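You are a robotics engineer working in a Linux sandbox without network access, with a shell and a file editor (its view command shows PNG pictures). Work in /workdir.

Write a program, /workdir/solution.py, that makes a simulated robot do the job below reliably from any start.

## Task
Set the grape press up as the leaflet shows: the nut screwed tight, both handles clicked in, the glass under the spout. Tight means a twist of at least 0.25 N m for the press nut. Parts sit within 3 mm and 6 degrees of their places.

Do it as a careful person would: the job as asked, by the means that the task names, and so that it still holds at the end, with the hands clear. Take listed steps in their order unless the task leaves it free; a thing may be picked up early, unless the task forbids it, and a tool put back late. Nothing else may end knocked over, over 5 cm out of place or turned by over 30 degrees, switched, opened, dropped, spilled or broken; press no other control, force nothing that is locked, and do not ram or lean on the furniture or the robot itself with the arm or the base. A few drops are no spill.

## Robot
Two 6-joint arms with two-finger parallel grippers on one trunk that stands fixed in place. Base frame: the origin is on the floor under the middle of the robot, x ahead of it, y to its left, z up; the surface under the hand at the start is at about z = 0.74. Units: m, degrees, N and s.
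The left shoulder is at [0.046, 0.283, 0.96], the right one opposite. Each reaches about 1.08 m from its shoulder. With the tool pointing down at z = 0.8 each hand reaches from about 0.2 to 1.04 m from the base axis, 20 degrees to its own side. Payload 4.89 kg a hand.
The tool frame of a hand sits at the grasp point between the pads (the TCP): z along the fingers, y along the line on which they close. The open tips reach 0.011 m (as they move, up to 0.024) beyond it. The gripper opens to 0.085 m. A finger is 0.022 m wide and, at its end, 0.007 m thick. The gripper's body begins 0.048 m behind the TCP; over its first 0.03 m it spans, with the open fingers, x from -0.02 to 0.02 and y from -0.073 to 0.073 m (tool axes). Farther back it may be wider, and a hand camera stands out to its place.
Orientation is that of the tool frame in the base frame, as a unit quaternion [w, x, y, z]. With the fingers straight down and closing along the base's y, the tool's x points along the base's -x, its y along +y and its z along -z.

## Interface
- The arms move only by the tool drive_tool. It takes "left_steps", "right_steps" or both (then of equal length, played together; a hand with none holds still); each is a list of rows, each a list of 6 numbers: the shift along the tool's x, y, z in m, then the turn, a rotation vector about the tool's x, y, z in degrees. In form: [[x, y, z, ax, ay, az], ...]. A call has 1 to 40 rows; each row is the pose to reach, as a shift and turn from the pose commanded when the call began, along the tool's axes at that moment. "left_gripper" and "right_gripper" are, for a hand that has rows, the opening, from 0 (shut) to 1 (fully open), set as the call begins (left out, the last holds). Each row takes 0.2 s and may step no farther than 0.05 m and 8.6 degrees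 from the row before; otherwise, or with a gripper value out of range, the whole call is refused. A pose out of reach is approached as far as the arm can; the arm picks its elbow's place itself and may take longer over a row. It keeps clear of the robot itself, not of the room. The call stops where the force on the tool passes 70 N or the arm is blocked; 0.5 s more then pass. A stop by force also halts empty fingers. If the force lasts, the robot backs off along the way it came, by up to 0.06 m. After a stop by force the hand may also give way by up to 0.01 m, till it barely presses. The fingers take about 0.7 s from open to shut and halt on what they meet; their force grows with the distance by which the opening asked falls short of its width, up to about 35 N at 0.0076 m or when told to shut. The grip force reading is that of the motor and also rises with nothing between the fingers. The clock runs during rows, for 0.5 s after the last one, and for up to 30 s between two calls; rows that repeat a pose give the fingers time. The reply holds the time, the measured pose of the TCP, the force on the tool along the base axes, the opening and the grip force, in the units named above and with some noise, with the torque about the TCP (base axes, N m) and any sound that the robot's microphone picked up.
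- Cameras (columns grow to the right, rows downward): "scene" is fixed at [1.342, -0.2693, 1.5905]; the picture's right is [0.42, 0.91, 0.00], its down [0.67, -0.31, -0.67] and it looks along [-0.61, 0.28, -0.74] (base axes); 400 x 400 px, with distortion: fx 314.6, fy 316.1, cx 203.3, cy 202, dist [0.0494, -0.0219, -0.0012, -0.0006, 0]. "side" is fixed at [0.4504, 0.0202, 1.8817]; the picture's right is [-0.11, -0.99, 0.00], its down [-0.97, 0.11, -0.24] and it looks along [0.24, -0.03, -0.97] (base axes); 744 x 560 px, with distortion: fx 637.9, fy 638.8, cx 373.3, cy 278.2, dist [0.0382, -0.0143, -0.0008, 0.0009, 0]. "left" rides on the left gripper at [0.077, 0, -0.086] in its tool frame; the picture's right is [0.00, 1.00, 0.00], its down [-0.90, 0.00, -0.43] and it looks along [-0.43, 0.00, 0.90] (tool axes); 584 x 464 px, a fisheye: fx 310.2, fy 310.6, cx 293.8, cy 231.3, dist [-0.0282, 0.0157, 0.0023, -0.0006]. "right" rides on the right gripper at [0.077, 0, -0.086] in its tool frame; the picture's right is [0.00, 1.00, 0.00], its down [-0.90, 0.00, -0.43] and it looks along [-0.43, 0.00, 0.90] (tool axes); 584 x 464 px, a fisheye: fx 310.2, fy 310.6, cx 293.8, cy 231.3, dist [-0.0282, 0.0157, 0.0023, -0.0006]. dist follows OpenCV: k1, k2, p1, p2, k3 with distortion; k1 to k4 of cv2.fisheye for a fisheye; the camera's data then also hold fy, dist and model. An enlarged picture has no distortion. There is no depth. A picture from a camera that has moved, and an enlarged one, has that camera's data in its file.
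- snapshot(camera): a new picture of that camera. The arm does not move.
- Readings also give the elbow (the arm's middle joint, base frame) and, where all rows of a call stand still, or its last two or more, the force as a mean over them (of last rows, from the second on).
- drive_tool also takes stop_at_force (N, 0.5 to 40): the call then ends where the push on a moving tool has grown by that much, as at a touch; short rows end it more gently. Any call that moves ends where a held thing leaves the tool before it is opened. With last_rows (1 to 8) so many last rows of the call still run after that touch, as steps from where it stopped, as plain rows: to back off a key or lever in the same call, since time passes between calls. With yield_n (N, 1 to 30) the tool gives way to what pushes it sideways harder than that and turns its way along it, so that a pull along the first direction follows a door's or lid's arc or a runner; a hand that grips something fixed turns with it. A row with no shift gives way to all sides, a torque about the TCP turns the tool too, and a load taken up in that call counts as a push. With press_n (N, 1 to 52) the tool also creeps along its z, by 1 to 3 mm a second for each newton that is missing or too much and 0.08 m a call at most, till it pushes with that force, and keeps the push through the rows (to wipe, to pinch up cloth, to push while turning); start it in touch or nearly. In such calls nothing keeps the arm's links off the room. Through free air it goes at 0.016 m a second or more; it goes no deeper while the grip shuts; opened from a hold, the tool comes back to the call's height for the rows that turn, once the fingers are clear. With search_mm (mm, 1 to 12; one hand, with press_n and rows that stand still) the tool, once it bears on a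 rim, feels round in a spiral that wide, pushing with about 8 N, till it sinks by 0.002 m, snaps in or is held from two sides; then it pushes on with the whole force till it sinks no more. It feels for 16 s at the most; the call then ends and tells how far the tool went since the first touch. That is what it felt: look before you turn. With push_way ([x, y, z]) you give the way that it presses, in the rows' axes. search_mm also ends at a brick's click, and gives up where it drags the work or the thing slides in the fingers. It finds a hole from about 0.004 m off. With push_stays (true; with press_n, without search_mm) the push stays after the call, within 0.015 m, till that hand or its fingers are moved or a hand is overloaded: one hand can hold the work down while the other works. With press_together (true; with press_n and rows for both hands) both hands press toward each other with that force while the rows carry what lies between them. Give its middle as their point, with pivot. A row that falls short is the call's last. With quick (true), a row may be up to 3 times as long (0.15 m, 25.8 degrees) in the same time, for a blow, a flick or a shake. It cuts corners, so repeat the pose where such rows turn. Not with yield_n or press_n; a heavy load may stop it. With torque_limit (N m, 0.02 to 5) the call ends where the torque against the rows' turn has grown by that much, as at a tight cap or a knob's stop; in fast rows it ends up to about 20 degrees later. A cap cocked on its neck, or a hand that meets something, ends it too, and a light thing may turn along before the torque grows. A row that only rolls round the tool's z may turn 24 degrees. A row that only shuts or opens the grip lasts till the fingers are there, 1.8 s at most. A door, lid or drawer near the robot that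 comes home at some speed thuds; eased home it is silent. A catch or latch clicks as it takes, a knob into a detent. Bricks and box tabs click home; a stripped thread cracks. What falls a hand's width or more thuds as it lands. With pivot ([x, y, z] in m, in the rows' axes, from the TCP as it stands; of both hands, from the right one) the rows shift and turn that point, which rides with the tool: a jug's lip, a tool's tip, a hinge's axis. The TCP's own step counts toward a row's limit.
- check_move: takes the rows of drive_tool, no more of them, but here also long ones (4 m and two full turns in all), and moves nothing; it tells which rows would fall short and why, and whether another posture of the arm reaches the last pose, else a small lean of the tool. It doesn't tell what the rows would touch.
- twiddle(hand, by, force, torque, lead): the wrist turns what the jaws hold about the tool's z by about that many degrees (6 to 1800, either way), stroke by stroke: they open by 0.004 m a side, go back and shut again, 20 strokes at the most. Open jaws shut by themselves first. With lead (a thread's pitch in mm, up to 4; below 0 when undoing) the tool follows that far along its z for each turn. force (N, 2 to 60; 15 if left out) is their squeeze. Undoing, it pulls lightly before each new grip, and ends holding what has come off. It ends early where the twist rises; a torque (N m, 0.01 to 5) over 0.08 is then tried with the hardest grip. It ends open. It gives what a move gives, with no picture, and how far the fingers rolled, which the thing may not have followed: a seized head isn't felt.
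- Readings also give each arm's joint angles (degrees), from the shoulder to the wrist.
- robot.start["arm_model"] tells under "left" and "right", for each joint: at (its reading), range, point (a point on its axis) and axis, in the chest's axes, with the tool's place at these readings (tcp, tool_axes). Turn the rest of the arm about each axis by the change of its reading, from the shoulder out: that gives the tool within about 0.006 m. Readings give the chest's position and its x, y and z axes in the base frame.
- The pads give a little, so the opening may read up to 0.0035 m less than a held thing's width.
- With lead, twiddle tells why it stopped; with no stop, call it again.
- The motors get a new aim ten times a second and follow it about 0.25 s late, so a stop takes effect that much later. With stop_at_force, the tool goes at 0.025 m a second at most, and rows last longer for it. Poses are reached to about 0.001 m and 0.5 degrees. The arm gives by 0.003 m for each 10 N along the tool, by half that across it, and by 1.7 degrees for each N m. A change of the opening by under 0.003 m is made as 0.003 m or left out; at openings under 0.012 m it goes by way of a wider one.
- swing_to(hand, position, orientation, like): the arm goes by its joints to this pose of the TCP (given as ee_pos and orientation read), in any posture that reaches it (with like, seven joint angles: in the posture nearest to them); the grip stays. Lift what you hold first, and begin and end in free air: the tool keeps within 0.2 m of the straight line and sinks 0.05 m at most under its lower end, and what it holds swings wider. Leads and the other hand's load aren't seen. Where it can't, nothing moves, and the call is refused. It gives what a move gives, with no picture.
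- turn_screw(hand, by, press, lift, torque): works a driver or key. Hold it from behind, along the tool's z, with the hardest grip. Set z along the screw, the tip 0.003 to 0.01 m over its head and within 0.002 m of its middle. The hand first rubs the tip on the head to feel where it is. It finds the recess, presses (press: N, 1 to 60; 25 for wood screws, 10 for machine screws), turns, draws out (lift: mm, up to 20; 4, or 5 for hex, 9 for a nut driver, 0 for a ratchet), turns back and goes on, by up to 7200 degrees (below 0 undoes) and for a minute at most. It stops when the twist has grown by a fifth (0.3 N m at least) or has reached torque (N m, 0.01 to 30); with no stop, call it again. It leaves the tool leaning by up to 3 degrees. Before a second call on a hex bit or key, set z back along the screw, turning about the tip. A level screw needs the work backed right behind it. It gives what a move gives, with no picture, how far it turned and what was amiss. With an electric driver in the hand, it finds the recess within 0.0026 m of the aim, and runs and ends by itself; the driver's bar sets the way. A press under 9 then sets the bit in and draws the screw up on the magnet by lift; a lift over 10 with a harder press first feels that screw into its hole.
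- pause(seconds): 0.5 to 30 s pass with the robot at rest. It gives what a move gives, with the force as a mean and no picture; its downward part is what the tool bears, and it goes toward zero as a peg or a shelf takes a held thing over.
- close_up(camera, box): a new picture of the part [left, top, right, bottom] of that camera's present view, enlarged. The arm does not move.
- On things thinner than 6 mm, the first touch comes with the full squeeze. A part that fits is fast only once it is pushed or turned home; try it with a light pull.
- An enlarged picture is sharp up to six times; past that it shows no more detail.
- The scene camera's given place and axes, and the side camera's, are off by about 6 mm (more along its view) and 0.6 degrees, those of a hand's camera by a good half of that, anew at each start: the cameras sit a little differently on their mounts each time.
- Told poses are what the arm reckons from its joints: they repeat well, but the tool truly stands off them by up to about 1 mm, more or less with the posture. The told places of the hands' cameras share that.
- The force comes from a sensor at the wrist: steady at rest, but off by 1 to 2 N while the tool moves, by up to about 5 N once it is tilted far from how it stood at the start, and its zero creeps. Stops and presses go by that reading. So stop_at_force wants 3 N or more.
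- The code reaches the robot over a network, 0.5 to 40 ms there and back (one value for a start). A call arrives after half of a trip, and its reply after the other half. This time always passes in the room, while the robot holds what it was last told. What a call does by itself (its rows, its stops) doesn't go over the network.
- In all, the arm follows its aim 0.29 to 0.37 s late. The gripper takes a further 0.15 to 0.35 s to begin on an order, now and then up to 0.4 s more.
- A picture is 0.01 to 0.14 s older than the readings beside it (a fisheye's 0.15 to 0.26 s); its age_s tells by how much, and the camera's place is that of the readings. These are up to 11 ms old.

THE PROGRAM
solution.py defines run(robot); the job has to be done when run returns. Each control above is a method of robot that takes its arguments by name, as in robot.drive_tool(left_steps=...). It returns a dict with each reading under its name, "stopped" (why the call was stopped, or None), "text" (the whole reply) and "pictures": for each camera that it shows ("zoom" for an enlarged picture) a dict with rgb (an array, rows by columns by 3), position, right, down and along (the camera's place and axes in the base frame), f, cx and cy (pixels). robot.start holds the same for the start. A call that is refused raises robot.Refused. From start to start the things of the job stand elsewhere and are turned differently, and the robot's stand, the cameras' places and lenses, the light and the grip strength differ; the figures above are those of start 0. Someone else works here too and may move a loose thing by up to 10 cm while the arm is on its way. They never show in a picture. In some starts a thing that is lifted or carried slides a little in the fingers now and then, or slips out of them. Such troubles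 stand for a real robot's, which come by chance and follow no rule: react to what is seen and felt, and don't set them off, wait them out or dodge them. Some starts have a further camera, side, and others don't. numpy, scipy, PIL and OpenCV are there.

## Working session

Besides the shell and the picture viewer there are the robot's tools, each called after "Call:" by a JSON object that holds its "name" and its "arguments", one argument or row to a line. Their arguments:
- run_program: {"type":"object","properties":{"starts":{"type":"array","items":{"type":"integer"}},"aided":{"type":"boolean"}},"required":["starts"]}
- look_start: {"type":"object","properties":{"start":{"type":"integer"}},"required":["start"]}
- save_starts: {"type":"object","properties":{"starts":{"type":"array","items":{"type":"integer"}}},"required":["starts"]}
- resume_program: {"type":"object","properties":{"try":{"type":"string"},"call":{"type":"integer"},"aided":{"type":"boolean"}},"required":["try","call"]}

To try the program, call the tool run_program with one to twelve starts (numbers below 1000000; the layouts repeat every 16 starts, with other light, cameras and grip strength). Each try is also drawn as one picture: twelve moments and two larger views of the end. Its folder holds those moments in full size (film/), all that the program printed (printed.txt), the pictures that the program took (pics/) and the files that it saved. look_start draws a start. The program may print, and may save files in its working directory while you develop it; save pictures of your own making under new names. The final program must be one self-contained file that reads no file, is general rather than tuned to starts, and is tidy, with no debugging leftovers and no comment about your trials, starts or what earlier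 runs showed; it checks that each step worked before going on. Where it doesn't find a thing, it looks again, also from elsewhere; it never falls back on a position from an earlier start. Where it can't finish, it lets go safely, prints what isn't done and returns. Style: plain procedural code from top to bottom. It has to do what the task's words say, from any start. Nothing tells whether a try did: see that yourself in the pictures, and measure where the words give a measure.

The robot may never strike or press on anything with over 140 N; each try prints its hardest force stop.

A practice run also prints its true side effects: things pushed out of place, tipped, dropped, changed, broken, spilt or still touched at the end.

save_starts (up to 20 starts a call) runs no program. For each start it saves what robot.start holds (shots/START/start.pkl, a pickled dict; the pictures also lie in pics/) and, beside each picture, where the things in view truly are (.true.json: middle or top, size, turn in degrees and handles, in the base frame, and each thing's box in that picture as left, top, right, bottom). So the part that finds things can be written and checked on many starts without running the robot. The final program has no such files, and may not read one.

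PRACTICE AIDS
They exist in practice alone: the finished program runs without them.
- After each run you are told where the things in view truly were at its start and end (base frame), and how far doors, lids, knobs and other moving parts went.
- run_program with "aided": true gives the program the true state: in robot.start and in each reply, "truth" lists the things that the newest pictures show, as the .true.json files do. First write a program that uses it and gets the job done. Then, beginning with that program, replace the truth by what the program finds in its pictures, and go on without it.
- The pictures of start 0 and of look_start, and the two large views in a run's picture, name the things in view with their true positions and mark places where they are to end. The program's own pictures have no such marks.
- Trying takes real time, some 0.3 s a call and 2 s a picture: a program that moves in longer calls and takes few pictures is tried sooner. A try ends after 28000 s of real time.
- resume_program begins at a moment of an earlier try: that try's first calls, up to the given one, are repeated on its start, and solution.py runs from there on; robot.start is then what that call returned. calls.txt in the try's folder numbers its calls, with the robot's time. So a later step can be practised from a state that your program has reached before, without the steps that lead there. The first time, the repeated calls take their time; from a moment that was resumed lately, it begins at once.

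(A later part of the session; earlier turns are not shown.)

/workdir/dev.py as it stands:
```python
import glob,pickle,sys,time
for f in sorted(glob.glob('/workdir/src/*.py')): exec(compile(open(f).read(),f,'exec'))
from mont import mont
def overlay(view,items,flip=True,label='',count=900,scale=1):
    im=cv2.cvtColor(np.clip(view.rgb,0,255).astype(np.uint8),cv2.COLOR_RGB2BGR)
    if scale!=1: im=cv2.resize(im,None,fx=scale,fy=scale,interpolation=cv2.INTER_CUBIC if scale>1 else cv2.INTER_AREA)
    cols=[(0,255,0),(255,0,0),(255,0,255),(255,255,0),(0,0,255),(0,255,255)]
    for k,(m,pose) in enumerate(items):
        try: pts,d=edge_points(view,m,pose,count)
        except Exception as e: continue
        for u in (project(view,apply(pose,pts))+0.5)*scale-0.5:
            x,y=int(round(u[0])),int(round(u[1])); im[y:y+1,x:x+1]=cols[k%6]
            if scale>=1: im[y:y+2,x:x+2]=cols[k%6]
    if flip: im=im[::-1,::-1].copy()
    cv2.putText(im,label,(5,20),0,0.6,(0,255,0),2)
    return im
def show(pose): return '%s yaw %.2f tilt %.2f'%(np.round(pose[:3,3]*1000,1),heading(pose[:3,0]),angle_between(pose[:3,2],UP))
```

```bash
cd /workdir && cat src/80_steps.py; cat x_dev.py x_s1.py
```

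```text
# ---------------------------------------------------------------- checking the work

def occupant(job, seat):
    return next((part for part in job.parts if part.seat is seat), None)


def layer(job, number):
    return [seat for seat in job.seats if seat.layer == number]


def upright(pose, place):
    """The upright pose over a place, with this pose's height and heading."""
    return frame((*place[:2], pose[2, 3]), turn((0, 0, heading(pose[:3, 0]))))


def place_of(job, seat):
    """Where a seat is on the press; those of the handles go with the nut."""
    if seat.kind is HANDLE_KIND:
        return upright(on_press(job, job.nut), (0, 0)) @ seat.pose
    return seat.pose


def goal_of(job, seat):
    """Where a part is best brought: a block goes with the layer that its notches are to straddle."""
    if seat.kind is not BLOCK_KIND:
        return place_of(job, seat)
    drift = np.mean([(on_press(job, occupant(job, lower)) - lower.pose)[:3, 3] for lower in layer(job, seat.layer - 1)], 0)
    return seat.pose @ shift(drift @ seat.pose[:3, 0])


def sits_well(job, part):
    """Whether a part is near its place; the first tries at a seat are held to a closer measure."""
    seat, pose = part.seat, on_press(job, part)
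    place = place_of(job, seat)
    gap = apply(pose, part.model.middle) - apply(place, part.model.middle)
    gap[2] -= np.clip(gap[2], -seat.travel, 0)
    angle = angle_between(pose[:3, 2], UP)
    if part.kind in (GRATE_KIND, HALF_KIND, BLOCK_KIND):
        angle = min(np.degrees(np.linalg.norm(difference(pose @ alike, place)[3:])) for alike in part.kind.alike)
    print("SITS", part.kind.name, (gap * 1000).round(1), round(angle, 1))
    strictness = 0.75 if seat.misses < 2 else 1
    return np.linalg.norm(gap) < 3 * MM * strictness and angle < 6 * strictness


def inspect(arm, seats):
    """Look at the parts in these seats; those that aren't in place count as loose again. Returns whether all are."""
    job = arm.job
    parts = [occupant(job, seat) for seat in seats if occupant(job, seat)]
    for count in (2, 4) if parts else ():
        views = close_views(arm, parts[-1], (30, 45), count, 0.085)
        refit_press(job, views, 0.002)
        headings = [spin(z=angle) for angle in range(12, 180, 12)]
        seen = [part for part in parts if refit(job, views, part, headings if part is job.nut else part.kind.twins)]
        good = [part for part in seen if sits_well(job, part)]
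        if len(good) == len(parts):
            break
    for part in parts:
        covered = part.proven and part not in seen and 0 < part.seat.layer < PLATE_LAYER
        part.proven = part in good
        if not (part.proven or covered):
            print("The", part.kind.name, "isn't in its place.")
            part.seat.misses += 1
            part.seat = None
            if part not in seen:
                lose(part)
    return all(part.seat for part in parts)


def audit(arm):
    """Check the press, the grate, the glass, and the stack from its top down to the first sound layer."""
    job = arm.job
    sight_press(arm)
    for number in range(HANDLE_LAYER, 0, -1):
        seats = layer(job, number)
        if inspect(arm, seats) and all(occupant(job, seat) for seat in seats) or job.nut.fast:
            break
    for number in (0, HANDLE_LAYER + 1):
        inspect(arm, layer(job, number))


# ---------------------------------------------------------------- the nut and the handles

THREAD_PITCH = 0.0017
NUT_HOME = 0.2037
NUT_TORQUE = 0.42


def twist(arm, angle, **options):
    """Turn the tool and the nut clockwise about the spindle; returns whether that was stopped."""
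    start, axis, nut = arm.aim, arm.job.press.pose, arm.job.nut
    count = int(angle / 6) + 1
    poses = [axis @ spin(z=-angle * (k + 1) / count) @ inverse(axis) @ start for k in range(count)]
    stopped = drive(arm, poses + poses[-1:] * 2, **options)
    turned = (heading(start[:3, 1]) - heading(arm.aim[:3, 1]) + 90) % 360 - 90
    nut.pose = nut.pose @ spin(z=-turned)
    nut.pose[2, 3] = max(nut.pose[2, 3] - THREAD_PITCH * turned / 360, axis[2, 3] + NUT_HOME)
    return stopped is not None


def grip_nut(arm):
    """Grip the nut's hub with the wrist wound back; returns what the torque reads with free fingers."""
    job, grip = arm.job, NUT_KIND.grips[0]
    job.nut.pose = upright(job.nut.pose, job.press.pose[:3, 3])
    tool = min((job.nut.pose @ alike @ grip.pose for alike in NUT_KIND.alike),
               key=lambda tool: abs(posture(arm, tool).roll + 75))
    go_to(arm, raised(tool, 0.03), grip.width + TAKING_SPARE)
    if feel(arm, tool, 6, 0.004) and (arm.aim - tool)[2, 3] > 0.004:
        raise RuntimeError("the fingers didn't get round the nut")
    zero = reading(arm, "torque")[2]
    drive(arm, [arm.aim] * 4, 0)
    return zero


def tighten(arm, nut):
    """Screw the nut down stroke by stroke, and turn on in small steps until it takes the full twist."""
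    for _ in range(24):
        zero, felt = grip_nut(arm), 0
        stopped = twist(arm, min(180, 160 - posture(arm, arm.aim).roll), press_n=3, torque_limit=0.15)
        print("stroke", arm.opening, round(posture(arm, arm.aim).roll), show(on_press(arm.job, nut)), reading(arm, "torque"), reading(arm, "wrist_force"))
        for _ in range(15 if stopped else 0):
            if felt > NUT_TORQUE or posture(arm, arm.aim).roll > 165:
                break
            twist(arm, 4)
            felt = reading(arm, "torque")[2] - zero
            print("fine", round(felt, 2), reading(arm, "wrist_force"))
        drive(arm, [arm.aim] * 3, arm.opening + TAKING_SPARE)
        glide(arm, straight(arm.aim, raised(arm.aim, 0.03), 0.015))
        if felt > NUT_TORQUE:
            break
    if not inspect(arm, [nut.seat]) or felt < NUT_TORQUE or on_press(arm.job, nut)[2, 3] > NUT_HOME + 2.5 * MM:
        raise RuntimeError("the nut isn't tight")


def click(arm, handle):
    """Press the handle home with the tips of the shut fingers."""
    job = arm.job
    top = apply(job.press.pose @ place_of(job, handle.seat), (0, 0, HANDLE.corners[:, 2].max()))
    tools = fingertip_poses(arm, top, (top - arm.base) * (1, 1, 0), [0.03 * UP], obstacles(arm, handle))
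    if not tools:
        raise RuntimeError("the handle is out of reach")
    tool = tools[0]
    go_to(arm, raised(tool, 0.03), 0)
    if not feel(arm, raised(tool, -0.004), 4, 0.002):
        raise RuntimeError("the handle isn't to be felt")
    print("top", ((arm.aim - tool)[:3, 3] * 1000).round(1))
    for force in (20, 27, 34):
        press_down(arm, [arm.aim] * 6, force)
        print("push", force, ((arm.aim - tool)[:3, 3] * 1000).round(1), reading(arm, "wrist_force"))
        if snapped := "snap" in job.reply["text"]:
            break
    sunk = (arm.aim - tool)[2, 3] < 0.5 * MM
    glide(arm, straight(arm.aim, raised(tool, 0.04), 0.01))
    if not (inspect(arm, layer(job, HANDLE_LAYER)) and (snapped or sunk)):
        raise RuntimeError("the handle hasn't clicked in")


# ---------------------------------------------------------------- the job

PLATE_LAYER = 4
HANDLE_LAYER = 6


def make_seat(number, kind, place, yaw, way, slack=3, travel=0, fasten=None):
    """A place for a part, and the offsets by which the part gets there, in the press's frame (mm).
    It may come to rest within slack of that height, and goes down by travel as it is fastened."""
    return Record(layer=number, kind=kind, pose=frame(np.array(place) * MM, turn((0, 0, yaw))), way=np.array(way) * MM,
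                  slack=slack * MM, travel=travel * MM, fasten=fasten, misses=0)


def leaflet_steps():
    """The seats in the leaflet's order."""
    return [make_seat(0, GRATE_KIND, (92.5, 0, 78.3), 0, [(25, 0, 155), (5, 0, 60), (0, 0, 23)], 6),
            *[make_seat(1, HALF_KIND, (0, 0, 130), 90 - 90 * side,
                        [(0, 14 * side, 110), (0, 14 * side, 30), (0, 0, 22)], 4) for side in BOTH],
            *[make_seat(2, BLOCK_KIND, (27 * side, 0, 162), 90, [(0, 0, 80), (0, 0, 12)]) for side in BOTH],
            *[make_seat(3, BLOCK_KIND, (0, 27 * side, 174.2), 0, [(0, 0, 68), (0, 0, 12)]) for side in BOTH],
            make_seat(4, PLATE_KIND, (0, 0, 183.6), 0, [(0, 0, 70), (0, 0, 48)]),
            make_seat(5, NUT_KIND, (0, 0, 214), 0, [(0, 0, 40), (0, 0, 18)], 4, 11, tighten),
            *[make_seat(6, HANDLE_KIND, (48 * side, 0, 37), 0, [(0, 0, 45), (0, 0, 19)], 4, 1, click) for side in BOTH],
            make_seat(7, GLASS_KIND, (133, 0, 14), 0, [(22, 0, 60), (12, 0, 6)])]


def make_thing(kind):
    """A thing whose place isn't known yet. A part has a seat once it is mounted, is proven once it has been
    seen there, and is fast once it is screwed down or clicked in."""
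    return Record(kind=kind, model=kind.model, pose=None, last_seen=None, source=None, tried=[],
                  seat=None, proven=False, fast=False)


def make_job(robot):
    job = Record(robot=robot, reply=robot.start, seats=leaflet_steps(), doubts=[], surveyed=False)
    job.press, job.leaflet, *job.boards = map(make_thing, (PRESS_KIND, LEAFLET_KIND, BOARD_KIND, BOARD_KIND))
    job.fixtures = [make_thing(kind) for kind in (HOLDER_KIND, STAND_KIND, STAND_KIND)]
    job.parts = [make_thing(kind) for kind in PART_KINDS for _ in range(kind.count)]
    table = Record(kind=None, model=TABLE, pose=shift(z=TABLE_HEIGHT))
    job.things = [table, job.press, job.leaflet, *job.boards, *job.fixtures, *job.parts]
    job.grate, job.nut, job.holder = (next(thing for thing in job.things if thing.kind is kind)
                                      for kind in (GRATE_KIND, NUT_KIND, HOLDER_KIND))
    job.arms = [make_arm(job, name) for name in ("left", "right")]
    return job


def get_bearings(job):
    """Calibrate the cameras and find everything on the table."""
    for arm in job.arms:
        arm.correction = np.eye(4)
        park(arm)
    find_press(job.arms[0])
    surveys = {arm: [] for arm in job.arms}
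    for places in (NEAR_PLACES, ALL_PLACES):
        for arm in job.arms:
            surveys[arm] += survey(arm, places)
            park(arm)
        views = sum(surveys.values(), [])
        if find_leaflet(job, views):
            break
    for arm in job.arms:
        calibrate(arm)
        park(arm)
        for view in surveys[arm]:
            view.camera = view.camera @ arm.correction
    find_leaflet(job, views)
    find_parts(job, views, SEARCH_ORDER[:5])
    find_boards(job, views)
    find_parts(job, views)
    job.grate.pose = job.holder.pose
    if any(part.pose is None for part in job.parts):
        search_table(job)
    job.surveyed = True


def open_seats(job):
    """The seats whose parts are missing or not yet fastened."""
    return [seat for seat in job.seats if not occupant(job, seat) or seat.fasten and not occupant(job, seat).fast]


def working_arm(job):
    """The arm that is nearer to the press; the other one is sent out of its way."""
    arm = min(job.arms, key=lambda arm: np.linalg.norm((arm.aim - job.press.pose)[:2, 3]))
    park(other_arm(arm))
    return arm


def fill(job, seat):
    """Do the next thing that this seat needs."""
    part = occupant(job, seat)
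    if part:
        arm = min(job.arms, key=lambda arm: np.linalg.norm(centre_of(part) - arm.base))
        park(other_arm(arm))
        seat.fasten(arm, part)
        part.fast = True
    elif not inspect(mount(job, seat), layer(job, seat.layer)):
        raise RuntimeError(f"the {seat.kind.name} has to be set again")


def recover(job):
    """After a setback: empty the hands and, if one of them was at the press, check what stands there."""
    arm = working_arm(job)
    at_press = np.linalg.norm((arm.aim - job.press.pose)[:2, 3]) < 0.2
    for each in job.arms:
        if each.held:
            put_aside(each)
    for seat, part in product(open_seats(job)[:1], job.parts):
        place = job.press.pose @ place_of(job, seat)
        if (part.kind is seat.kind and part.pose is None and part.last_seen is not None and not occupant(job, seat)
                and np.linalg.norm((part.last_seen - place[:3, 3])[:2]) < 0.05):
            part.pose, part.seat, part.proven, part.fast = place, seat, False, False
    if at_press:
        audit(arm)


def withdraw(job):
    """Put down what is still held and take the hands away."""
    for arm in job.arms:
        try:
            if arm.held:
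                feel(arm, raised(arm.aim, TABLE_HEIGHT - arm.aim[2, 3]), 4, 0.005)
                let_go(arm, arm.opening + LEAVING_SPARE)
            park(arm)
        except (RuntimeError, job.robot.Refused) as setback:
            print("Setback:", setback)


def work(job):
    setbacks, shaken, checked = Counter(), False, False
    while max(setbacks.values(), default=0) < 8 and not checked:
        try:
            if not job.surveyed:
                get_bearings(job)
                freeze(job, "bearings")
            elif shaken:
                recover(job)
            elif open_seats(job):
                fill(job, open_seats(job)[0])
                freeze(job, "open%d" % len(open_seats(job)))
            else:
                audit(working_arm(job))
                checked = not open_seats(job)
            shaken = False
        except (RuntimeError, job.robot.Refused) as setback:
            print("Setback:", setback)
            setbacks[len(open_seats(job))] += 1
            shaken = True
            freeze(job, "setback%d" % setbacks.total())
    withdraw(job)
    for seat in open_seats(job):
        print("Not done: the", seat.kind.name, "isn't in its place.")
import pickle, base64, zlib, time, traceback, io, types
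np.set_printoptions(suppress=True, linewidth=200)
def show(pose): return '%s yaw %.1f tilt %.1f' % (np.round(pose[:3, 3] * 1000, 1), heading(pose[:3, 0]), angle_between(pose[:3, 2], UP))
def step_text(a, b): return '[%s]' % ' '.join('%.1f' % v for v in difference(a, b) * [1000, 1000, 1000, 57, 57, 57])
ALL_KINDS = {k.name: k for k in (PRESS_KIND, LEAFLET_KIND, BOARD_KIND) + SEARCH_ORDER}
DEV = Record(cap=1000, calls=0, pics=[], states={}, last_truth=None, t0=time.time())

say = print
LOG = open('log.txt', 'w')
def print(*a): say(*a, file=LOG, flush=True)

class Proxy:
    def __init__(self, robot):
        self.real = robot; self.start = robot.start; self.Refused = robot.Refused
    def __getattr__(self, name):
        def call(**k):
            if DEV.calls > DEV.cap: raise ValueError('call cap')
            r = getattr(self.real, name)(**k); DEV.calls += 1
            extra = [l for l in r['text'].split('\n') if not l.startswith(('left_', 'right_', 'chest', 'time', 'truth', 'stopped')) and 'joints allow' not in l]
            if name == 'close_up':
                DEV.last_truth = r.get('truth')
            elif r.get('stopped') and 'as was asked' not in r['stopped'] or extra:
                print('   [%d %s: %s | %s]' % (DEV.calls, name, (r.get('stopped') or '').split('; the commanded')[0], extra))
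            return r
        return call

plain_look = look
def look(arm, *a):
    v = plain_look(arm, *a); job = arm.job
    DEV.pics.append(dict(call=DEV.calls, jpg=cv2.imencode('.png', v.rgb)[1], camera=v.camera, f=v.f, centre=v.centre, tool=v.tool, hand=arm.name, mount=arm.mount,
                         opening=arm.opening, truth=DEV.last_truth, held=arm.held.kind.name if arm.held else None, grasp=arm.grasp,
                         things=[(t.kind.name, t.pose) for t in job.things if t.kind and t.pose is not None]))
    note = ''
    if arm.held and DEV.last_truth:
        pose = v.tool @ arm.grasp; c = apply(pose, arm.held.model.middle)
        t = min(DEV.last_truth, key=lambda t: np.linalg.norm(c - t['centre']))
        note = 'TRUE held off (tool axes) %s tilt %s (thought %.0f)' % (((t['centre'] - c) @ v.tool[:3, :3] * 1000).round(1), t['tilt'], angle_between(pose[:3, 2], UP))
    print('   (pic %d call %d t=%.0f)' % (len(DEV.pics) - 1, DEV.calls, job.reply['time']), note)
    return v

def registry():
    reg = {n: v for n, v in globals().items() if n.isupper() and n != 'DEV' and isinstance(v, Record) or isinstance(v, types.FunctionType)}
    reg['Record'] = Record
    for k in PART_KINDS: reg.update({'%s/%d' % (k.name, i): g for i, g in enumerate(k.grips)})
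    return reg

def freeze(job, label):
    names = {id(v): n for n, v in registry().items()}; names[id(job.robot)] = 'robot'
    f = io.BytesIO(); p = pickle.Pickler(f); p.persistent_id = lambda o: names.get(id(o))
    reply, job.reply = job.reply, {k: v for k, v in job.reply.items() if k not in ('pictures', 'truth')}
    p.dump(job); job.reply = reply
    while label in DEV.states: label += 'x'
    DEV.states[label] = dict(calls=DEV.calls, job=f.getvalue()); print('== STATE', label, 'call', DEV.calls, 't', job.reply['time'], 'real', round(time.time() - DEV.t0), 'cpu', round(time.process_time()))
    pickle.dump(DEV.states, open('states.pkl', 'wb'))

def thaw(robot, st):
    reg = registry(); reg['robot'] = robot
    u = pickle.Unpickler(io.BytesIO(st['job'])); u.persistent_load = reg.__getitem__
    DEV.calls = st['calls']
    return u.load()

def run(robot):
    robot = Proxy(robot)
    try:
        job = thaw(robot, pickle.loads(zlib.decompress(base64.b64decode(STATE)))) if STATE else make_job(robot)
        script(job)
        say('open', len(open_seats(job)))
    except Exception:
        print(traceback.format_exc()); say(traceback.format_exc()[-120:]); freeze(job, 'crash')
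    finally:
        pickle.dump(DEV.pics, open('pics.pkl', 'wb'))
def final_truth(job):
    pic = job.robot.start['pictures']['scene']; h, w = pic['rgb'].shape[:2]
    T = job.robot.close_up(camera='scene', box=[0, 0, w - 1, h - 1]).get('truth')
    if not T: return
    press = [t for t in T if t['name'] == 'grape press'][0]
    believed = job.press.pose; c = apply(believed, (0.035, 0, 0))
    print('FINAL press believed-true', ((c - press['centre'])[:2] * 1000).round(1), round((heading(believed[:3, 0]) - press['yaw'] + 180) % 360 - 180, 1))
    for t in sorted(T, key=lambda t: t['centre'][2]):
        if t is not press and 'board' != t['name'][-5:] or 'half' in t['name']:
            print('FINAL %-18s' % t['name'], (apply(inverse(believed), t['centre']) * 1000).round(1), 'yaw', round((t['yaw'] - heading(believed[:3, 0]) + 180) % 360 - 180), 'tilt', t['tilt'])

def script(job):
    work(job)
    final_truth(job)
```

```bash
cd /workdir && cat lg.py; cat pv.py; ls runs | tail -20; grep -v "^   (pic\|^found\|^refit\|^press\|^touch\|^stroke\|^fine" runs/023_start38/log.txt | cut -c1-220 | sed -n 1,200p | tail -130
```

```text
import sys,re
for r in sys.argv[1:]:
    L=open(f'runs/{r}/log.txt').read().split('\n');print('=====',r)
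    pic=''
    for l in L:
        m=re.match(r'   \(pic (\d+)',l)
        if m: pic=m.group(1)
        if l.startswith(('Setback','The ','Not done','Traceback','put down','search')) or 'SLID' in l or 'Error' in l or 'heard' in l and 'snap' not in l: print(pic,l[:170])
    print(([l for l in L if l.startswith('== STATE')] or ['no state'])[-1])
"""pv.py run pic... : pictures of a run with the program's belief (just after the picture) drawn in"""
from dev import *
np.set_printoptions(suppress=True,linewidth=200)
KINDS={k.name:k for k in (PRESS_KIND, LEAFLET_KIND, BOARD_KIND) + SEARCH_ORDER}
def pics(run): return pickle.load(open(f'/workdir/runs/{run}/pics.pkl','rb'))
def view(p):
    v=make_view(dict(rgb=cv2.imdecode(p['jpg'],1),right=p['camera'][:3,0],down=p['camera'][:3,1],along=p['camera'][:3,2],position=p['camera'][:3,3],f=p['f'],cx=p['centre'][0],cy=p['centre'][1]))
    v.tool=p['tool'];v.screens=apply(v.tool,gripper(round(p['opening']/MM)).screens);v.p=p
    return v
if __name__=='__main__':
    P=pics(sys.argv[1]);ims=[]
    args=[a for a in sys.argv[2:] if a[0]!='+'];raw='+raw' in sys.argv
    for i in map(int,args):
        v=view(P[i]);things=P[min(i+1,len(P)-1) if '+next' in sys.argv else i]['things']
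        ims.append(overlay(v,[] if raw else [(FINE_PRESS if n=='press' else KINDS[n].model,pose) for n,pose in things if n not in('parts board',)],label=str(i),count=500))
    n=len(ims);mont(ims,'v/a.png',2 if n<=4 else 3 if n<=9 else 4,1 if n<=4 else 0.7 if n<=9 else 0.5)
020_start24
020_start25
020_start26
020_start27
020_start28
020_start29
021_start0
022_start0
023_start34
023_start35
023_start36
023_start37
023_start38
023_start39
023_start41
023_start43
023_start45
023_start46
023_start47
023_start48
in hand [0.0 -0.0 0.1 0.1 0.3 -0.1] 0.77 
SITS notched block [0.3 1.5 1.1] 0.7
== STATE open6 call 308 t 619.6 real 665 cpu 88
holds left 175 50
hold -2.14 2.5 0.012 [[1.0, -0.0, 0.0, 0.03], [-0.0, -1.0, 0.0, 0.0], [0.0, -0.0, -1.0, 0.024]]
before taking [0.4 -0.5 0.3 0.8 -0.2 0.1] 0.86
grip 0.0179 0.0 32.8 [-0.1  0.   0.9]
in hand [-0.2 0.2 0.0 0.0 0.1 0.2] 0.88 
in hand [-0.1 0.0 0.1 0.0 -0.0 -0.0] 0.88 
SITS notched block [0.7 2.  0.1] 0.3
SITS notched block [ 0.5 -0.4  0.5] 0.4
== STATE open5 call 332 t 671.4 real 707 cpu 93
holds left 102 95
hold 0.53 0.0 0.012 [[-1.0, 0.0, 0.0, 0.0], [0.0, 1.0, 0.0, 0.0], [0.0, 0.0, -1.0, 0.033]]
before taking [-0.4 0.5 -1.0 -0.2 0.2 -0.1] 0.7
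grip 0.0317 -0.0 32.7 [-0.3  0.7  0.9]
in hand [0.1 0.2 0.6 0.0 0.2 -0.1] 0.61 
in hand [0.0 0.0 0.4 0.0 -0.0 -0.0] 0.62 
SITS thrust plate [-0.1 -0.4  0.2] 0.2
== STATE open4 call 356 t 722.7 real 751 cpu 96
holds right 0 12
holds left 0 32
holds right 0 12
holds left 0 32
drag nut [0.    0.045 0.   ] [ 899.8 -243.4  799.1] yaw -177.1 tilt 180.0
holds right 2 12
hold -6.39 5.2 0.012 [[-0.866, 0.0, 0.5, 0.042], [0.0, 1.0, 0.0, 0.0], [-0.5, 0.0, -0.866, 0.035]]
before taking [0.3 0.1 -0.5 -0.1 0.2 -0.1] 0.78
grip 0.0189 0.0 32.6 [-0.5 -0.2  0.3]
in hand [0.1 -0.1 0.1 -0.1 -0.1 -0.3] 0.13  [-0.1 0.0 -1.5 -0.0 0.8 -0.5] 0.13 [4.2 0.1 -13.7 0.0 13.4 0.4] 0.17
Setback: the nut doesn't sit well in the fingers
== STATE setback1 call 391 t 821.2 real 821 cpu 112
   [392 drive_tool: stopped in row 12 (right hand): the held thing left the tool | ['heard: thud']]
Setback: the nut has slipped out of the fingers
== STATE setback2 call 392 t 824.4 real 825 cpu 112
holds right 8 12
holds left 0 32
hold -2.66 3.0 0.012 [[-1.0, 0.0, 0.0, 0.048], [0.0, 0.0, 1.0, -0.018], [0.0, 1.0, 0.0, 0.013]]
before taking [-0.1 -0.0 0.2 -0.2 0.6 -0.1] 0.77
grip 0.0179 0.0 33.1 [-0.3  0.1  1.4]
   [410 drive_tool: stopped in row 7 (right hand): the held thing left the tool | []]
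Setback: the nut has slipped out of the fingers
== STATE setback3 call 410 t 873.0 real 872 cpu 130
holds right 8 12
holds left 2 32
hold -2.66 3.0 0.012 [[-1.0, 0.0, 0.0, 0.048], [0.0, 0.0, 1.0, -0.018], [0.0, 1.0, 0.0, 0.013]]
before taking [0.0 -0.0 -0.0 0.1 0.0 0.0] 0.04
Setback: the nut has moved
== STATE setback4 call 425 t 916.6 real 916 cpu 149
holds right 12 12
holds left 4 32
hold -2.67 3.0 0.012 [[1.0, 0.0, 0.0, 0.048], [0.0, 0.0, -1.0, 0.018], [-0.0, 1.0, 0.0, 0.013]]
before taking [-0.3 -0.1 0.6 0.1 0.1 0.1] 0.83
grip 0.0179 -0.1 33.1 [0.3 0.2 0.5]
in hand [-0.1 0.1 -0.1 -0.1 0.0 0.4] 0.74 
hold 0.27 0.0 0.012 [[1.0, -0.0, 0.0, 0.0], [-0.0, -1.0, 0.0, 0.0], [0.0, -0.0, -1.0, 0.03]]
before taking [0.9 0.0 -1.0 -0.7 0.0 -0.1] 0.7
grip 0.0304 -0.1 32.8 [-1.1 -0.2  0.2]
in hand [-0.1 0.2 0.0 0.0 0.2 0.2] 0.76 
in hand [-0.0 0.0 0.0 -0.1 -0.0 -0.0] 0.78 
SITS nut [-0.  0.  0.] 0.3
== STATE open4x call 466 t 1015.1 real 1015 cpu 170
   [570 drive_tool: stopped in row 4 (left hand): the torque grew by the amount asked | []]
SITS nut [-0.2 -0.2  0. ] 0.3
== STATE open3 call 584 t 1328.4 real 1242 cpu 172
holds left 35 162
hold -0.18 0.2 0.012 [[-0.5, 0.0, -0.866, 0.02], [0.0, 1.0, 0.0, 0.0], [0.866, 0.0, -0.5, 0.018]]
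before taking [0.2 -0.1 -0.1 -3.0 0.9 0.1] 0.84
grip 0.0189 0.0 32.9 [-0.2  0.7  0.9]
in hand [0.4 0.2 0.3 0.0 0.3 0.4] 0.59  [0.8 0.2 0.9 0.0 2.5 0.3] 0.74 [0.8 0.2 0.9 0.0 2.5 0.3] 0.74
in hand [0.2 -0.0 0.2 -0.0 1.0 0.1] 0.66 
SITS handle [-0.2  0.   0.1] 0.1
== STATE open3x call 607 t 1376.9 real 1277 cpu 176
top [-0.4 -0.1 -0.5]
   [610 drive_tool:  | ['heard: snap']]
push 20 [-0.3 -0.3 -1.7] [-1.9  1.3 19.9]
SITS handle [-0.  -0.3  0. ] 0.1
== STATE open2 call 616 t 1395.7 real 1289 cpu 177
holds left 31 185
hold -0.1 0.2 0.012 [[-0.5, 0.0, -0.866, 0.02], [0.0, 1.0, 0.0, 0.0], [0.866, 0.0, -0.5, 0.018]]
before taking [-0.1 0.1 -0.1 2.0 0.3 -0.2] 0.85
grip 0.0189 0.1 32.9 [ 0.  -0.2  1.5]
in hand [0.2 0.3 0.2 -0.0 1.0 -0.0] 0.75 
   [629 drive_tool: stopped in row 20 (left hand): the held thing left the tool | ['heard: thud']]
Setback: the handle has slipped out of the fingers
== STATE setback5 call 629 t 1428.0 real 1313 cpu 180
SITS handle [-0.  -0.5  0. ] 0.2
SITS grate [-1.3  1.  -0.6] 2.3
holds right 43 136
hold -0.07 0.2 0.012 [[-0.5, 0.0, -0.866, 0.02], [0.0, 1.0, 0.0, 0.0], [0.866, 0.0, -0.5, 0.018]]
before taking [-0.0 -0.0 -0.2 0.1 0.4 0.1] 0.88
grip 0.0189 -0.0 32.5 [-0.2  0.6 -0.5]
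in hand [-0.4 0.2 -0.3 -0.0 0.5 0.0] 0.76 
in hand [-0.0 0.0 -0.1 -0.0 -0.1 -0.0] 0.77 
SITS handle [-0.8 -0.3 -0.6] 0.4
SITS handle [-0.6  0.2  0.1] 0.4
== STATE open2x call 675 t 1514.1 real 1372 cpu 188
top [-0.2 -0.4 -0.5]
   [679 drive_tool:  | ['heard: snap']]
push 20 [-0.5 -0.6 -2.3] [-1.7  1.4 19.5]
SITS handle [0.  0.3 0. ] 0.2
SITS handle [-0.3 -0.2 -0.2] 0.2
SITS handle [-0.1  0.2  0. ] 0.2
== STATE open1 call 693 t 1551.4 real 1393 cpu 189
holds right 195 48
hold 0.52 0.0 0.012 [[-1.0, 0.0, 0.0, 0.0], [0.0, 1.0, 0.0, 0.0], [0.0, 0.0, -1.0, 0.051]]
before taking [-0.1 -0.2 -0.2 0.1 -0.1 -6.2] 0.67
grip 0.0536 0.0 32.8 [-0.7  0.8 -0.2]
in hand [0.1 0.1 0.1 0.2 0.2 -0.2] 0.57  [-1.7 0.3 -0.3 0.0 -1.4 -0.2] 0.57 [-2.6 0.2 2.2 0.0 -0.9 -0.1] 0.65
in hand [0.1 0.1 0.1 -0.0 0.1 -0.1] 0.6 
slid [133.3   0.1  14.9] yaw -180.0 tilt 0.0 [0.3 0.1 0.8]
SITS glass [-0.3  0.4  0.6] 0.7
== STATE open0 call 720 t 1604.8 real 1429 cpu 194
SITS handle [-0.4 -0.5 -0.4] 0.2
SITS handle [-0.3  0.1 -0.1] 0.3
SITS grate [-0.8  0.7 -0.1] 2.1
SITS glass [-0.4  0.6  0.5] 0.3
FINAL press believed-true [0.2 0.7] -0.3
FINAL tasting glass      [132.6   0.3  40.2] yaw -151 tilt 0
FINAL brass grate        [92.5  0.9 97.2] yaw 0 tilt 2
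FINAL half round board   [  1.2  31.3 144.1] yaw -1 tilt 0
FINAL half round board   [ -0.4 -29.7 144. ] yaw 179 tilt 0
FINAL notched block      [ 23.4   0.4 162. ] yaw 86 tilt 0
FINAL notched block      [-30.6   1.1 162. ] yaw -93 tilt 0
FINAL notched block      [ -4.5 -17.8 175. ] yaw 172 tilt 0
FINAL notched block      [ -1.8  28.2 175. ] yaw 177 tilt 0
FINAL thrust plate       [  1.3   0.2 194. ] yaw -70 tilt 0
FINAL press nut          [  0.3  -0.8 216. ] yaw -45 tilt 0
FINAL press handle       [ 34.5 -34.6 239. ] yaw -123 tilt 0
FINAL press handle       [-33.9  33.  239. ] yaw 173 tilt 0
```

```bash
cd /workdir && grep -v "^found\|^touch\|^stroke\|^fine" runs/023_start46/log.txt | cut -c1-200 | awk '/STATE bearings/{f=1} f' | head -150
```

```text
== STATE bearings call 64 t 114.7 real 276 cpu 54
   (pic 29 call 66 t=148) 
   (pic 30 call 68 t=153) 
refit grate [ 663.  -414.4  753.6] yaw 85.2 tilt 0.6 0.52 [0.49 0.54]
holds right 22 13
hold 0.26 0.0 0.012 [[1.0, -0.0, 0.0, 0.0], [-0.0, -1.0, 0.0, 0.0], [0.0, -0.0, -1.0, 0.048]]
   (pic 31 call 71 t=162) 
before taking [-1.0 -0.1 -0.5 -0.7 1.7 0.9] 0.5
grip 0.0179 0.2 39.5 [0.1 0.6 0.3]
   (pic 32 call 77 t=177) TRUE held off (tool axes) [-0.3  0.7  1.5] tilt 1 (thought 0)
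in hand [-0.4 0.2 -0.1 0.0 -0.8 -0.4] 0.69 
   (pic 33 call 78 t=177) TRUE held off (tool axes) [-0.1  0.5  1.6] tilt 1 (thought 1)
press [1.1 0.1 0.1 0.0 -0.1 -0.0] [0.68]
   (pic 34 call 81 t=184) TRUE held off (tool axes) [0.5 0.3 2.1] tilt 1 (thought 0)
in hand [-0.2 0.0 0.3 -0.0 -1.6 -0.2] 0.69 
   (pic 35 call 82 t=184) TRUE held off (tool axes) [0.1 0.3 1.9] tilt 1 (thought 2)
press [-1.0 0.1 -0.1 0.0 0.0 -0.0] [0.65]
   (pic 36 call 88 t=197) 
   (pic 37 call 90 t=201) 
press [0.4 0.3 0.4 0.0 0.0 -0.1] [0.68 0.6 ]
refit grate [ 680.4 -107.3  818.5] yaw -90.0 tilt 2.3 0.62 [0.53 0.68]
SITS grate [-0.8 -0.7 -0.6] 2.6
== STATE open11 call 90 t 200.6 real 332 cpu 56
   (pic 38 call 92 t=203) 
   (pic 39 call 94 t=207) 
refit half round board [ 534.9 -221.7  755.2] yaw 111.3 tilt 15.6 0.71 [0.62 0.82]
holds right 140 20
hold -1.61 1.85 0.012 [[0.966, -0.0, -0.259, 0.025], [0.0, -1.0, 0.0, 0.027], [-0.259, -0.0, -0.966, 0.041]]
   (pic 40 call 96 t=216) 
before taking [-0.1 0.0 0.5 0.4 -0.4 0.3] 0.8
grip 0.0179 -0.0 39.7 [ 0.7 -0.1 -0.1]
   [100 drive_tool: stopped in row 13 (right hand): the held thing left the tool | ['heard: thud']]
Setback: the half round board has slipped out of the fingers
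== STATE setback1 call 100 t 226.8 real 354 cpu 60
   (pic 41 call 102 t=229) 
   (pic 42 call 104 t=231) 
   (pic 43 call 106 t=233) 
   (pic 44 call 108 t=235) 
   (pic 45 call 110 t=261) 
   (pic 46 call 112 t=265) 
refit half round board [ 522.7 -192.5  791.6] yaw 154.0 tilt 129.1 0.71 [0.68 0.73]
holds right 10 20
holds left 5 16
hold -3.94 4.4 0.012 [[0.574, -0.0, 0.819, -0.069], [-0.819, -0.0, 0.574, 0.005], [0.0, -1.0, 0.0, 0.006]]
   (pic 47 call 115 t=276) 
before taking [0.4 0.0 -0.8 0.1 0.8 0.6] 0.88
grip 0.0122 -0.0 39.9 [-1.1  0.7  0.7]
   (pic 48 call 120 t=290) TRUE held off (tool axes) [-32.4  -9.1   3.8] tilt 40 (thought 51)
in hand [-0.0 -0.3 -0.0 0.0 -0.0 0.4] 0.08  [1.9 -0.3 -3.1 -0.0 -6.9 0.5] 0.19 SLID [3.7 -0.3 -5.0 0.0 -6.7 0.4] 0.21
hold -2.68 1.85 0.012 [[-0.966, 0.0, 0.259, -0.025], [0.0, 1.0, 0.0, 0.027], [-0.259, 0.0, -0.966, 0.041]]
   (pic 49 call 122 t=294) 
before taking [-0.1 -0.4 0.3 -0.1 -0.6 -0.0] 0.12
Setback: the half round board has moved
== STATE setback2 call 122 t 293.5 real 442 cpu 87
   (pic 50 call 125 t=304) TRUE held off (tool axes) [-31.8  -8.7  10.8] tilt 123 (thought 129)
in hand [0.1 0.0 0.0 -0.0 -0.2 0.2] 0.19  [0.6 0.0 -0.6 -0.0 -0.9 0.0] 0.19 [-6.9 0.0 3.5 -0.0 -9.1 0.1] 0.19
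put down half round board [ 524.4 -192.6  801.3] yaw 154.6 tilt 129.2
   (pic 51 call 133 t=319) 
   (pic 52 call 135 t=323) 
refit half round board [459.8 171.3 740.1] yaw -100.9 tilt 0.4 0.73 [0.72 0.73]
holds left 140 16
hold -1.64 1.85 0.012 [[-0.966, 0.0, 0.259, -0.025], [0.0, 1.0, 0.0, 0.027], [-0.259, 0.0, -0.966, 0.041]]
   (pic 53 call 137 t=331) 
before taking [-0.1 -0.1 0.1 0.5 -0.6 -0.0] 0.86
grip 0.0179 -0.0 39.6 [-0.9  0.4  0.7]
   (pic 54 call 142 t=343) TRUE held off (tool axes) [-0.5 -0.3  0.9] tilt 0 (thought 1)
in hand [-0.0 -0.2 0.1 -0.1 -0.0 0.9] 0.82 
   (pic 55 call 143 t=343) TRUE held off (tool axes) [-0.  -0.   0.9] tilt 0 (thought 1)
press [-0.7 0.8 -0.8 -0.1 -0.0 0.1] [0.67]
   (pic 56 call 146 t=349) TRUE held off (tool axes) [0.  0.3 0.7] tilt 0 (thought 0)
in hand [-0.0 0.0 0.1 -0.1 0.0 0.1] 0.76 
   (pic 57 call 147 t=349) TRUE held off (tool axes) [0.1 0.3 0.6] tilt 0 (thought 0)
press [-0.3 -0.2 -0.2 -0.1 0.1 0.2] [0.64]
   (pic 58 call 153 t=362) 
   (pic 59 call 155 t=368) 
press [0.4 -0.3 -0.8 -0.0 -0.1 -0.1] [0.61 0.58]
refit half round board [681.7 -14.5 868.9] yaw -89.7 tilt 2.2 0.64 [0.56 0.61]
SITS half round board [-0.2  0.4  0.4] 2.1
== STATE open10 call 155 t 367.6 real 493 cpu 91
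   (pic 60 call 158 t=376) 
   (pic 61 call 160 t=380) 
refit half round board [ 524.3 -193.   794. ] yaw 158.7 tilt 140.4 0.3 [0.1  0.45]
   (pic 62 call 162 t=384) 
   (pic 63 call 164 t=385) 
   (pic 64 call 166 t=388) 
   (pic 65 call 168 t=389) 
   (pic 66 call 170 t=413) 
   (pic 67 call 172 t=417) 
refit half round board [ 526.8 -184.8  784.5] yaw 158.9 tilt 141.5 0.66 [0.65 0.67]
holds right 8 24
holds left 4 24
hold -3.61 3.88 0.012 [[1.0, -0.0, 0.0, 0.03], [0.0, -0.0, 1.0, -0.01], [0.0, -1.0, 0.0, 0.006]]
   (pic 68 call 175 t=429) 
before taking [0.4 0.0 -1.2 0.1 -0.4 -0.3] 0.88
grip 0.0122 0.1 39.3 [ 0.1 -0.1 -0.1]
   (pic 69 call 180 t=444) TRUE held off (tool axes) [ 0.4  1.  -0.6] tilt 43 (thought 43)
in hand [0.2 -0.2 0.2 0.1 0.3 0.6] 0.81 
hold -2.63 1.85 0.012 [[0.966, -0.0, 0.259, -0.025], [-0.0, -1.0, 0.0, 0.027], [0.259, -0.0, -0.966, 0.041]]
   (pic 70 call 182 t=448) 
before taking [-0.4 0.3 0.2 -0.6 0.3 -0.4] 0.89
grip 0.0179 0.1 39.7 [-2.6  0.9 -2.6]
   (pic 71 call 190 t=472) TRUE held off (tool axes) [-0.2 -0.1  0.7] tilt 1 (thought 0)
in hand [0.0 0.1 0.3 -0.0 -0.2 0.0] 0.88 
   (pic 72 call 191 t=472) TRUE held off (tool axes) [-0.3 -0.2  0.4] tilt 1 (thought 0)
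press [-0.7 -1.1 0.2 -0.1 0.0 0.2] [0.68]
   (pic 73 call 194 t=478) TRUE held off (tool axes) [-0.4 -0.7  0.8] tilt 1 (thought 0)
in hand [-0.0 0.0 0.1 -0.0 -0.1 0.0] 0.87 
   (pic 74 call 195 t=478) TRUE held off (tool axes) [-0.4 -0.7  0.7] tilt 1 (thought 0)
press [0.0 0.2 0.5 -0.1 0.2 -0.0] [0.71]
   (pic 75 call 201 t=492) 
   (pic 76 call 203 t=498) 
press [0.3 -0.1 -0.1 0.0 -0.1 -0.3] [0.57 0.64]
refit half round board [681.3 -14.9 870.3] yaw -89.7 tilt 1.3 0.67 [0.61 0.63]
refit half round board [681.5 -15.3 870.2] yaw 89.1 tilt 0.8 0.64 [0.53 0.74]
SITS half round board [-0.6  0.8 -0.4] 1.7
SITS half round board [ 0.1  0.7 -0.4] 0.7
== STATE open9 call 203 t 497.8 real 596 cpu 118
   (pic 77 call 205 t=502) 
   (pic 78 call 207 t=506) 
refit notched block [685.3 218.4 760.9] yaw 2.9 tilt 0.2 0.76 [0.75 0.81]
holds left 60 38
hold -2.0 2.5 0.012 [[1.0, -0.0, 0.0, 0.03], [-0.0, -1.0, 0.0, 0.0], [0.0, -0.0, -1.0, 0.024]]
   (pic 79 call 209 t=511) 
before taking [-0.0 -0.2 0.3 -0.0 -0.2 -0.0] 0.89
grip 0.0179 -0.1 40.3 [-0.2  0.3  0.2]
   [212 drive_tool: stopped in row 8 (left hand): the held thing left the tool | []]
Setback: the notched block has slipped out of the fingers
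== STATE setback3 call 212 t 518.1 real 611 cpu 120
   (pic 80 call 214 t=520) 
   (pic 81 call 216 t=522) 
   (pic 82 call 218 t=525) 
   (pic 83 call 220 t=527) 
Traceback (most recent call last):
  File "solution.py", line 1997, in run
    script(job)
    ~~~~~~^^^^^
  File "solution.py", line 2017, in script
    work(job)
    ~~~~^^^^^
  File "solution.py", line 1916, in work
    fill(job, open_seats(job)[0])
    ~~~~^^^^^^^^^^^^^^^^^^^^^^^^^
  File "solution.py", line 1874, in fill
    elif not inspect(mount(job, seat), layer(job, seat.layer)):
                     ~~~~~^^^^^^^^^^^
  File "solution.py", line 1609, in mount
    arm, hold = fetch(job, seat)
                ~~~~~^^^^^^^^^^^
  File "solution.py", line 1523, in fetch
    part, near, views = locate(job, seat.kind)
```

```bash
cd /workdir && python lg.py 023_start47 023_start43 023_start34 023_start39 023_start37 023_start48 023_start35; grep "^calibration" runs/023_*/log.txt
```

```text
===== 023_start47
44 Setback: the left camera can't be calibrated
110 Setback: the fingers didn't get round the half round board
== STATE open0 call 651 t 1438.3 real 1212 cpu 142
===== 023_start43
40 Setback: the half round board has slipped out of the fingers
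47    [120 drive_tool: stopped in row 9 (left hand): the held thing left the tool | ['heard: thud']]
47 Setback: the half round board has slipped out of the fingers
56 The half round board isn't in its place.
151 put down handle [524.7 283.1 761.9] yaw 126.7 tilt 89.8
== STATE open0 call 592 t 1368.0 real 1239 cpu 171
===== 023_start34
70 Traceback (most recent call last):
70 IndexError: index 0 is out of bounds for axis 0 with size 0
== STATE crash call 156 t 309.7 real 419 cpu 75
===== 023_start39
77 in hand [0.5 -0.2 -0.0 -0.0 -0.4 -0.2] 0.47  [1.6 -0.2 -0.1 -0.0 1.4 -0.1] 0.71 SLID
115 put down handle [696.  196.5 760.9] yaw 149.3 tilt 89.8
134 put down handle [694.7 196.3 761. ] yaw 103.6 tilt 90.1
== STATE open0 call 559 t 1249.6 real 1163 cpu 121
===== 023_start37
88 Traceback (most recent call last):
88 IndexError: index 0 is out of bounds for axis 0 with size 0
== STATE crash call 227 t 477.1 real 534 cpu 81
===== 023_start48
58 Setback: the notched block has moved
62 Traceback (most recent call last):
62 IndexError: index 0 is out of bounds for axis 0 with size 0
== STATE crash call 156 t 342.7 real 472 cpu 74
===== 023_start35
126 put down handle [545.9 382.7 761.9] yaw -143.9 tilt 89.9
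== STATE open0 call 516 t 1171.0 real 1122 cpu 113
runs/023_start34/log.txt:calibration left [0.67 0.65 0.68 0.68 0.1  0.07 0.11]
runs/023_start34/log.txt:calibration left [0.62 0.63 0.62 0.64 0.67 0.64 0.65]
runs/023_start34/log.txt:calibration right [0.6  0.61 0.62 0.65 0.63 0.61 0.58]
runs/023_start35/log.txt:calibration left [0.65 0.6  0.67 0.64 0.67 0.66 0.66]
runs/023_start35/log.txt:calibration right [0.65 0.64 0.67 0.68 0.68 0.64 0.67]
runs/023_start36/log.txt:calibration left [0.59 0.62 0.56 0.62 0.61 0.62 0.63]
runs/023_start36/log.txt:calibration right [0.63 0.63 0.62 0.71 0.69 0.67 0.65]
runs/023_start37/log.txt:calibration left [0.6  0.6  0.58 0.64 0.65 0.66 0.65]
runs/023_start37/log.txt:calibration right [0.67 0.64 0.58 0.64 0.67 0.65 0.66]
runs/023_start38/log.txt:calibration left [0.62 0.62 0.6  0.63 0.68 0.66 0.68]
runs/023_start38/log.txt:calibration right [0.59 0.64 0.61 0.7  0.68 0.66 0.66]
runs/023_start39/log.txt:calibration left [0.65 0.54 0.58 0.64 0.64 0.69 0.65]
runs/023_start39/log.txt:calibration right [0.65 0.7  0.65 0.67 0.66 0.66 0.62]
runs/023_start41/log.txt:calibration left [0.42 0.1  0.08 0.09 0.07 0.11 0.09]
runs/023_start41/log.txt:calibration left [0.63 0.66 0.59 0.61 0.68 0.65 0.71]
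runs/023_start41/log.txt:calibration right [0.64 0.66 0.67 0.68 0.71 0.69 0.66]
runs/023_start43/log.txt:calibration left [0.57 0.62 0.56 0.61 0.6  0.65 0.65]
runs/023_start43/log.txt:calibration right [0.56 0.62 0.56 0.6  0.63 0.63 0.65]
runs/023_start45/log.txt:calibration left [0.59 0.56 0.59 0.6  0.67 0.6  0.61]
runs/023_start45/log.txt:calibration right [0.62 0.62 0.62 0.67 0.67 0.66 0.64]
runs/023_start46/log.txt:calibration left [0.67 0.55 0.59 0.67 0.61 0.64 0.71]
runs/023_start46/log.txt:calibration right [0.56 0.62 0.69 0.63 0.68 0.63 0.62]
runs/023_start47/log.txt:calibration left [0.62 0.59 0.35 0.42 0.64 0.61 0.71]
runs/023_start47/log.txt:calibration left [0.63 0.64 0.29 0.41 0.66 0.66 0.72]
runs/023_start47/log.txt:calibration left [0.61 0.51 0.27 0.29 0.55 0.54 0.7 ]
runs/023_start47/log.txt:calibration left [0.64 0.52 0.29 0.31 0.45 0.49 0.68]
runs/023_start47/log.txt:calibration left [0.6  0.44 0.22 0.24 0.32 0.39 0.66]
runs/023_start47/log.txt:calibration left [0.62 0.57 0.26 0.38 0.62 0.56 0.72]
runs/023_start47/log.txt:calibration left [0.61 0.59 0.46 0.56 0.64 0.62 0.71]
runs/023_start47/log.txt:calibration right [0.61 0.66 0.6  0.62 0.67 0.64 0.64]
runs/023_start48/log.txt:calibration left [0.57 0.62 0.58 0.63 0.65 0.65 0.65]
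runs/023_start48/log.txt:calibration right [0.6  0.64 0.6  0.57 0.59 0.66 0.65]
```

```bash
cd /workdir && grep -n "pic\|calib\|found press" runs/023_start47/log.txt | sed -n 10,36p; python pv.py 023_start47 14 15 16 17 18 19 20 +next
```

```text
10:   (pic 8 call 21 t=31) 
11:   (pic 9 call 23 t=34) 
12:   (pic 10 call 25 t=36) 
13:   (pic 11 call 27 t=38) 
14:   (pic 12 call 29 t=40) 
16:   (pic 13 call 32 t=50) 
17:found press [622.7 -21.4 740.8] yaw -90.0 tilt 0.1 0.59
18:   (pic 14 call 34 t=54) 
19:   (pic 15 call 36 t=57) 
20:   (pic 16 call 38 t=60) 
21:   (pic 17 call 40 t=63) 
22:   (pic 18 call 42 t=66) 
23:   (pic 19 call 44 t=71) 
24:   (pic 20 call 46 t=77) 
25:calibration left [0.62 0.59 0.35 0.42 0.64 0.61 0.71]
26:   (pic 21 call 48 t=81) 
27:found press [623.1 -21.4 741. ] yaw -90.0 tilt 0.1 0.58
28:   (pic 22 call 50 t=85) 
29:   (pic 23 call 52 t=88) 
30:   (pic 24 call 54 t=92) 
31:   (pic 25 call 56 t=95) 
32:   (pic 26 call 58 t=98) 
33:   (pic 27 call 60 t=102) 
34:   (pic 28 call 62 t=109) 
35:calibration left [0.63 0.64 0.29 0.41 0.66 0.66 0.72]
36:   (pic 29 call 64 t=113) 
37:found press [622.7 -21.6 740.5] yaw -89.9 tilt 0.1 0.6
```

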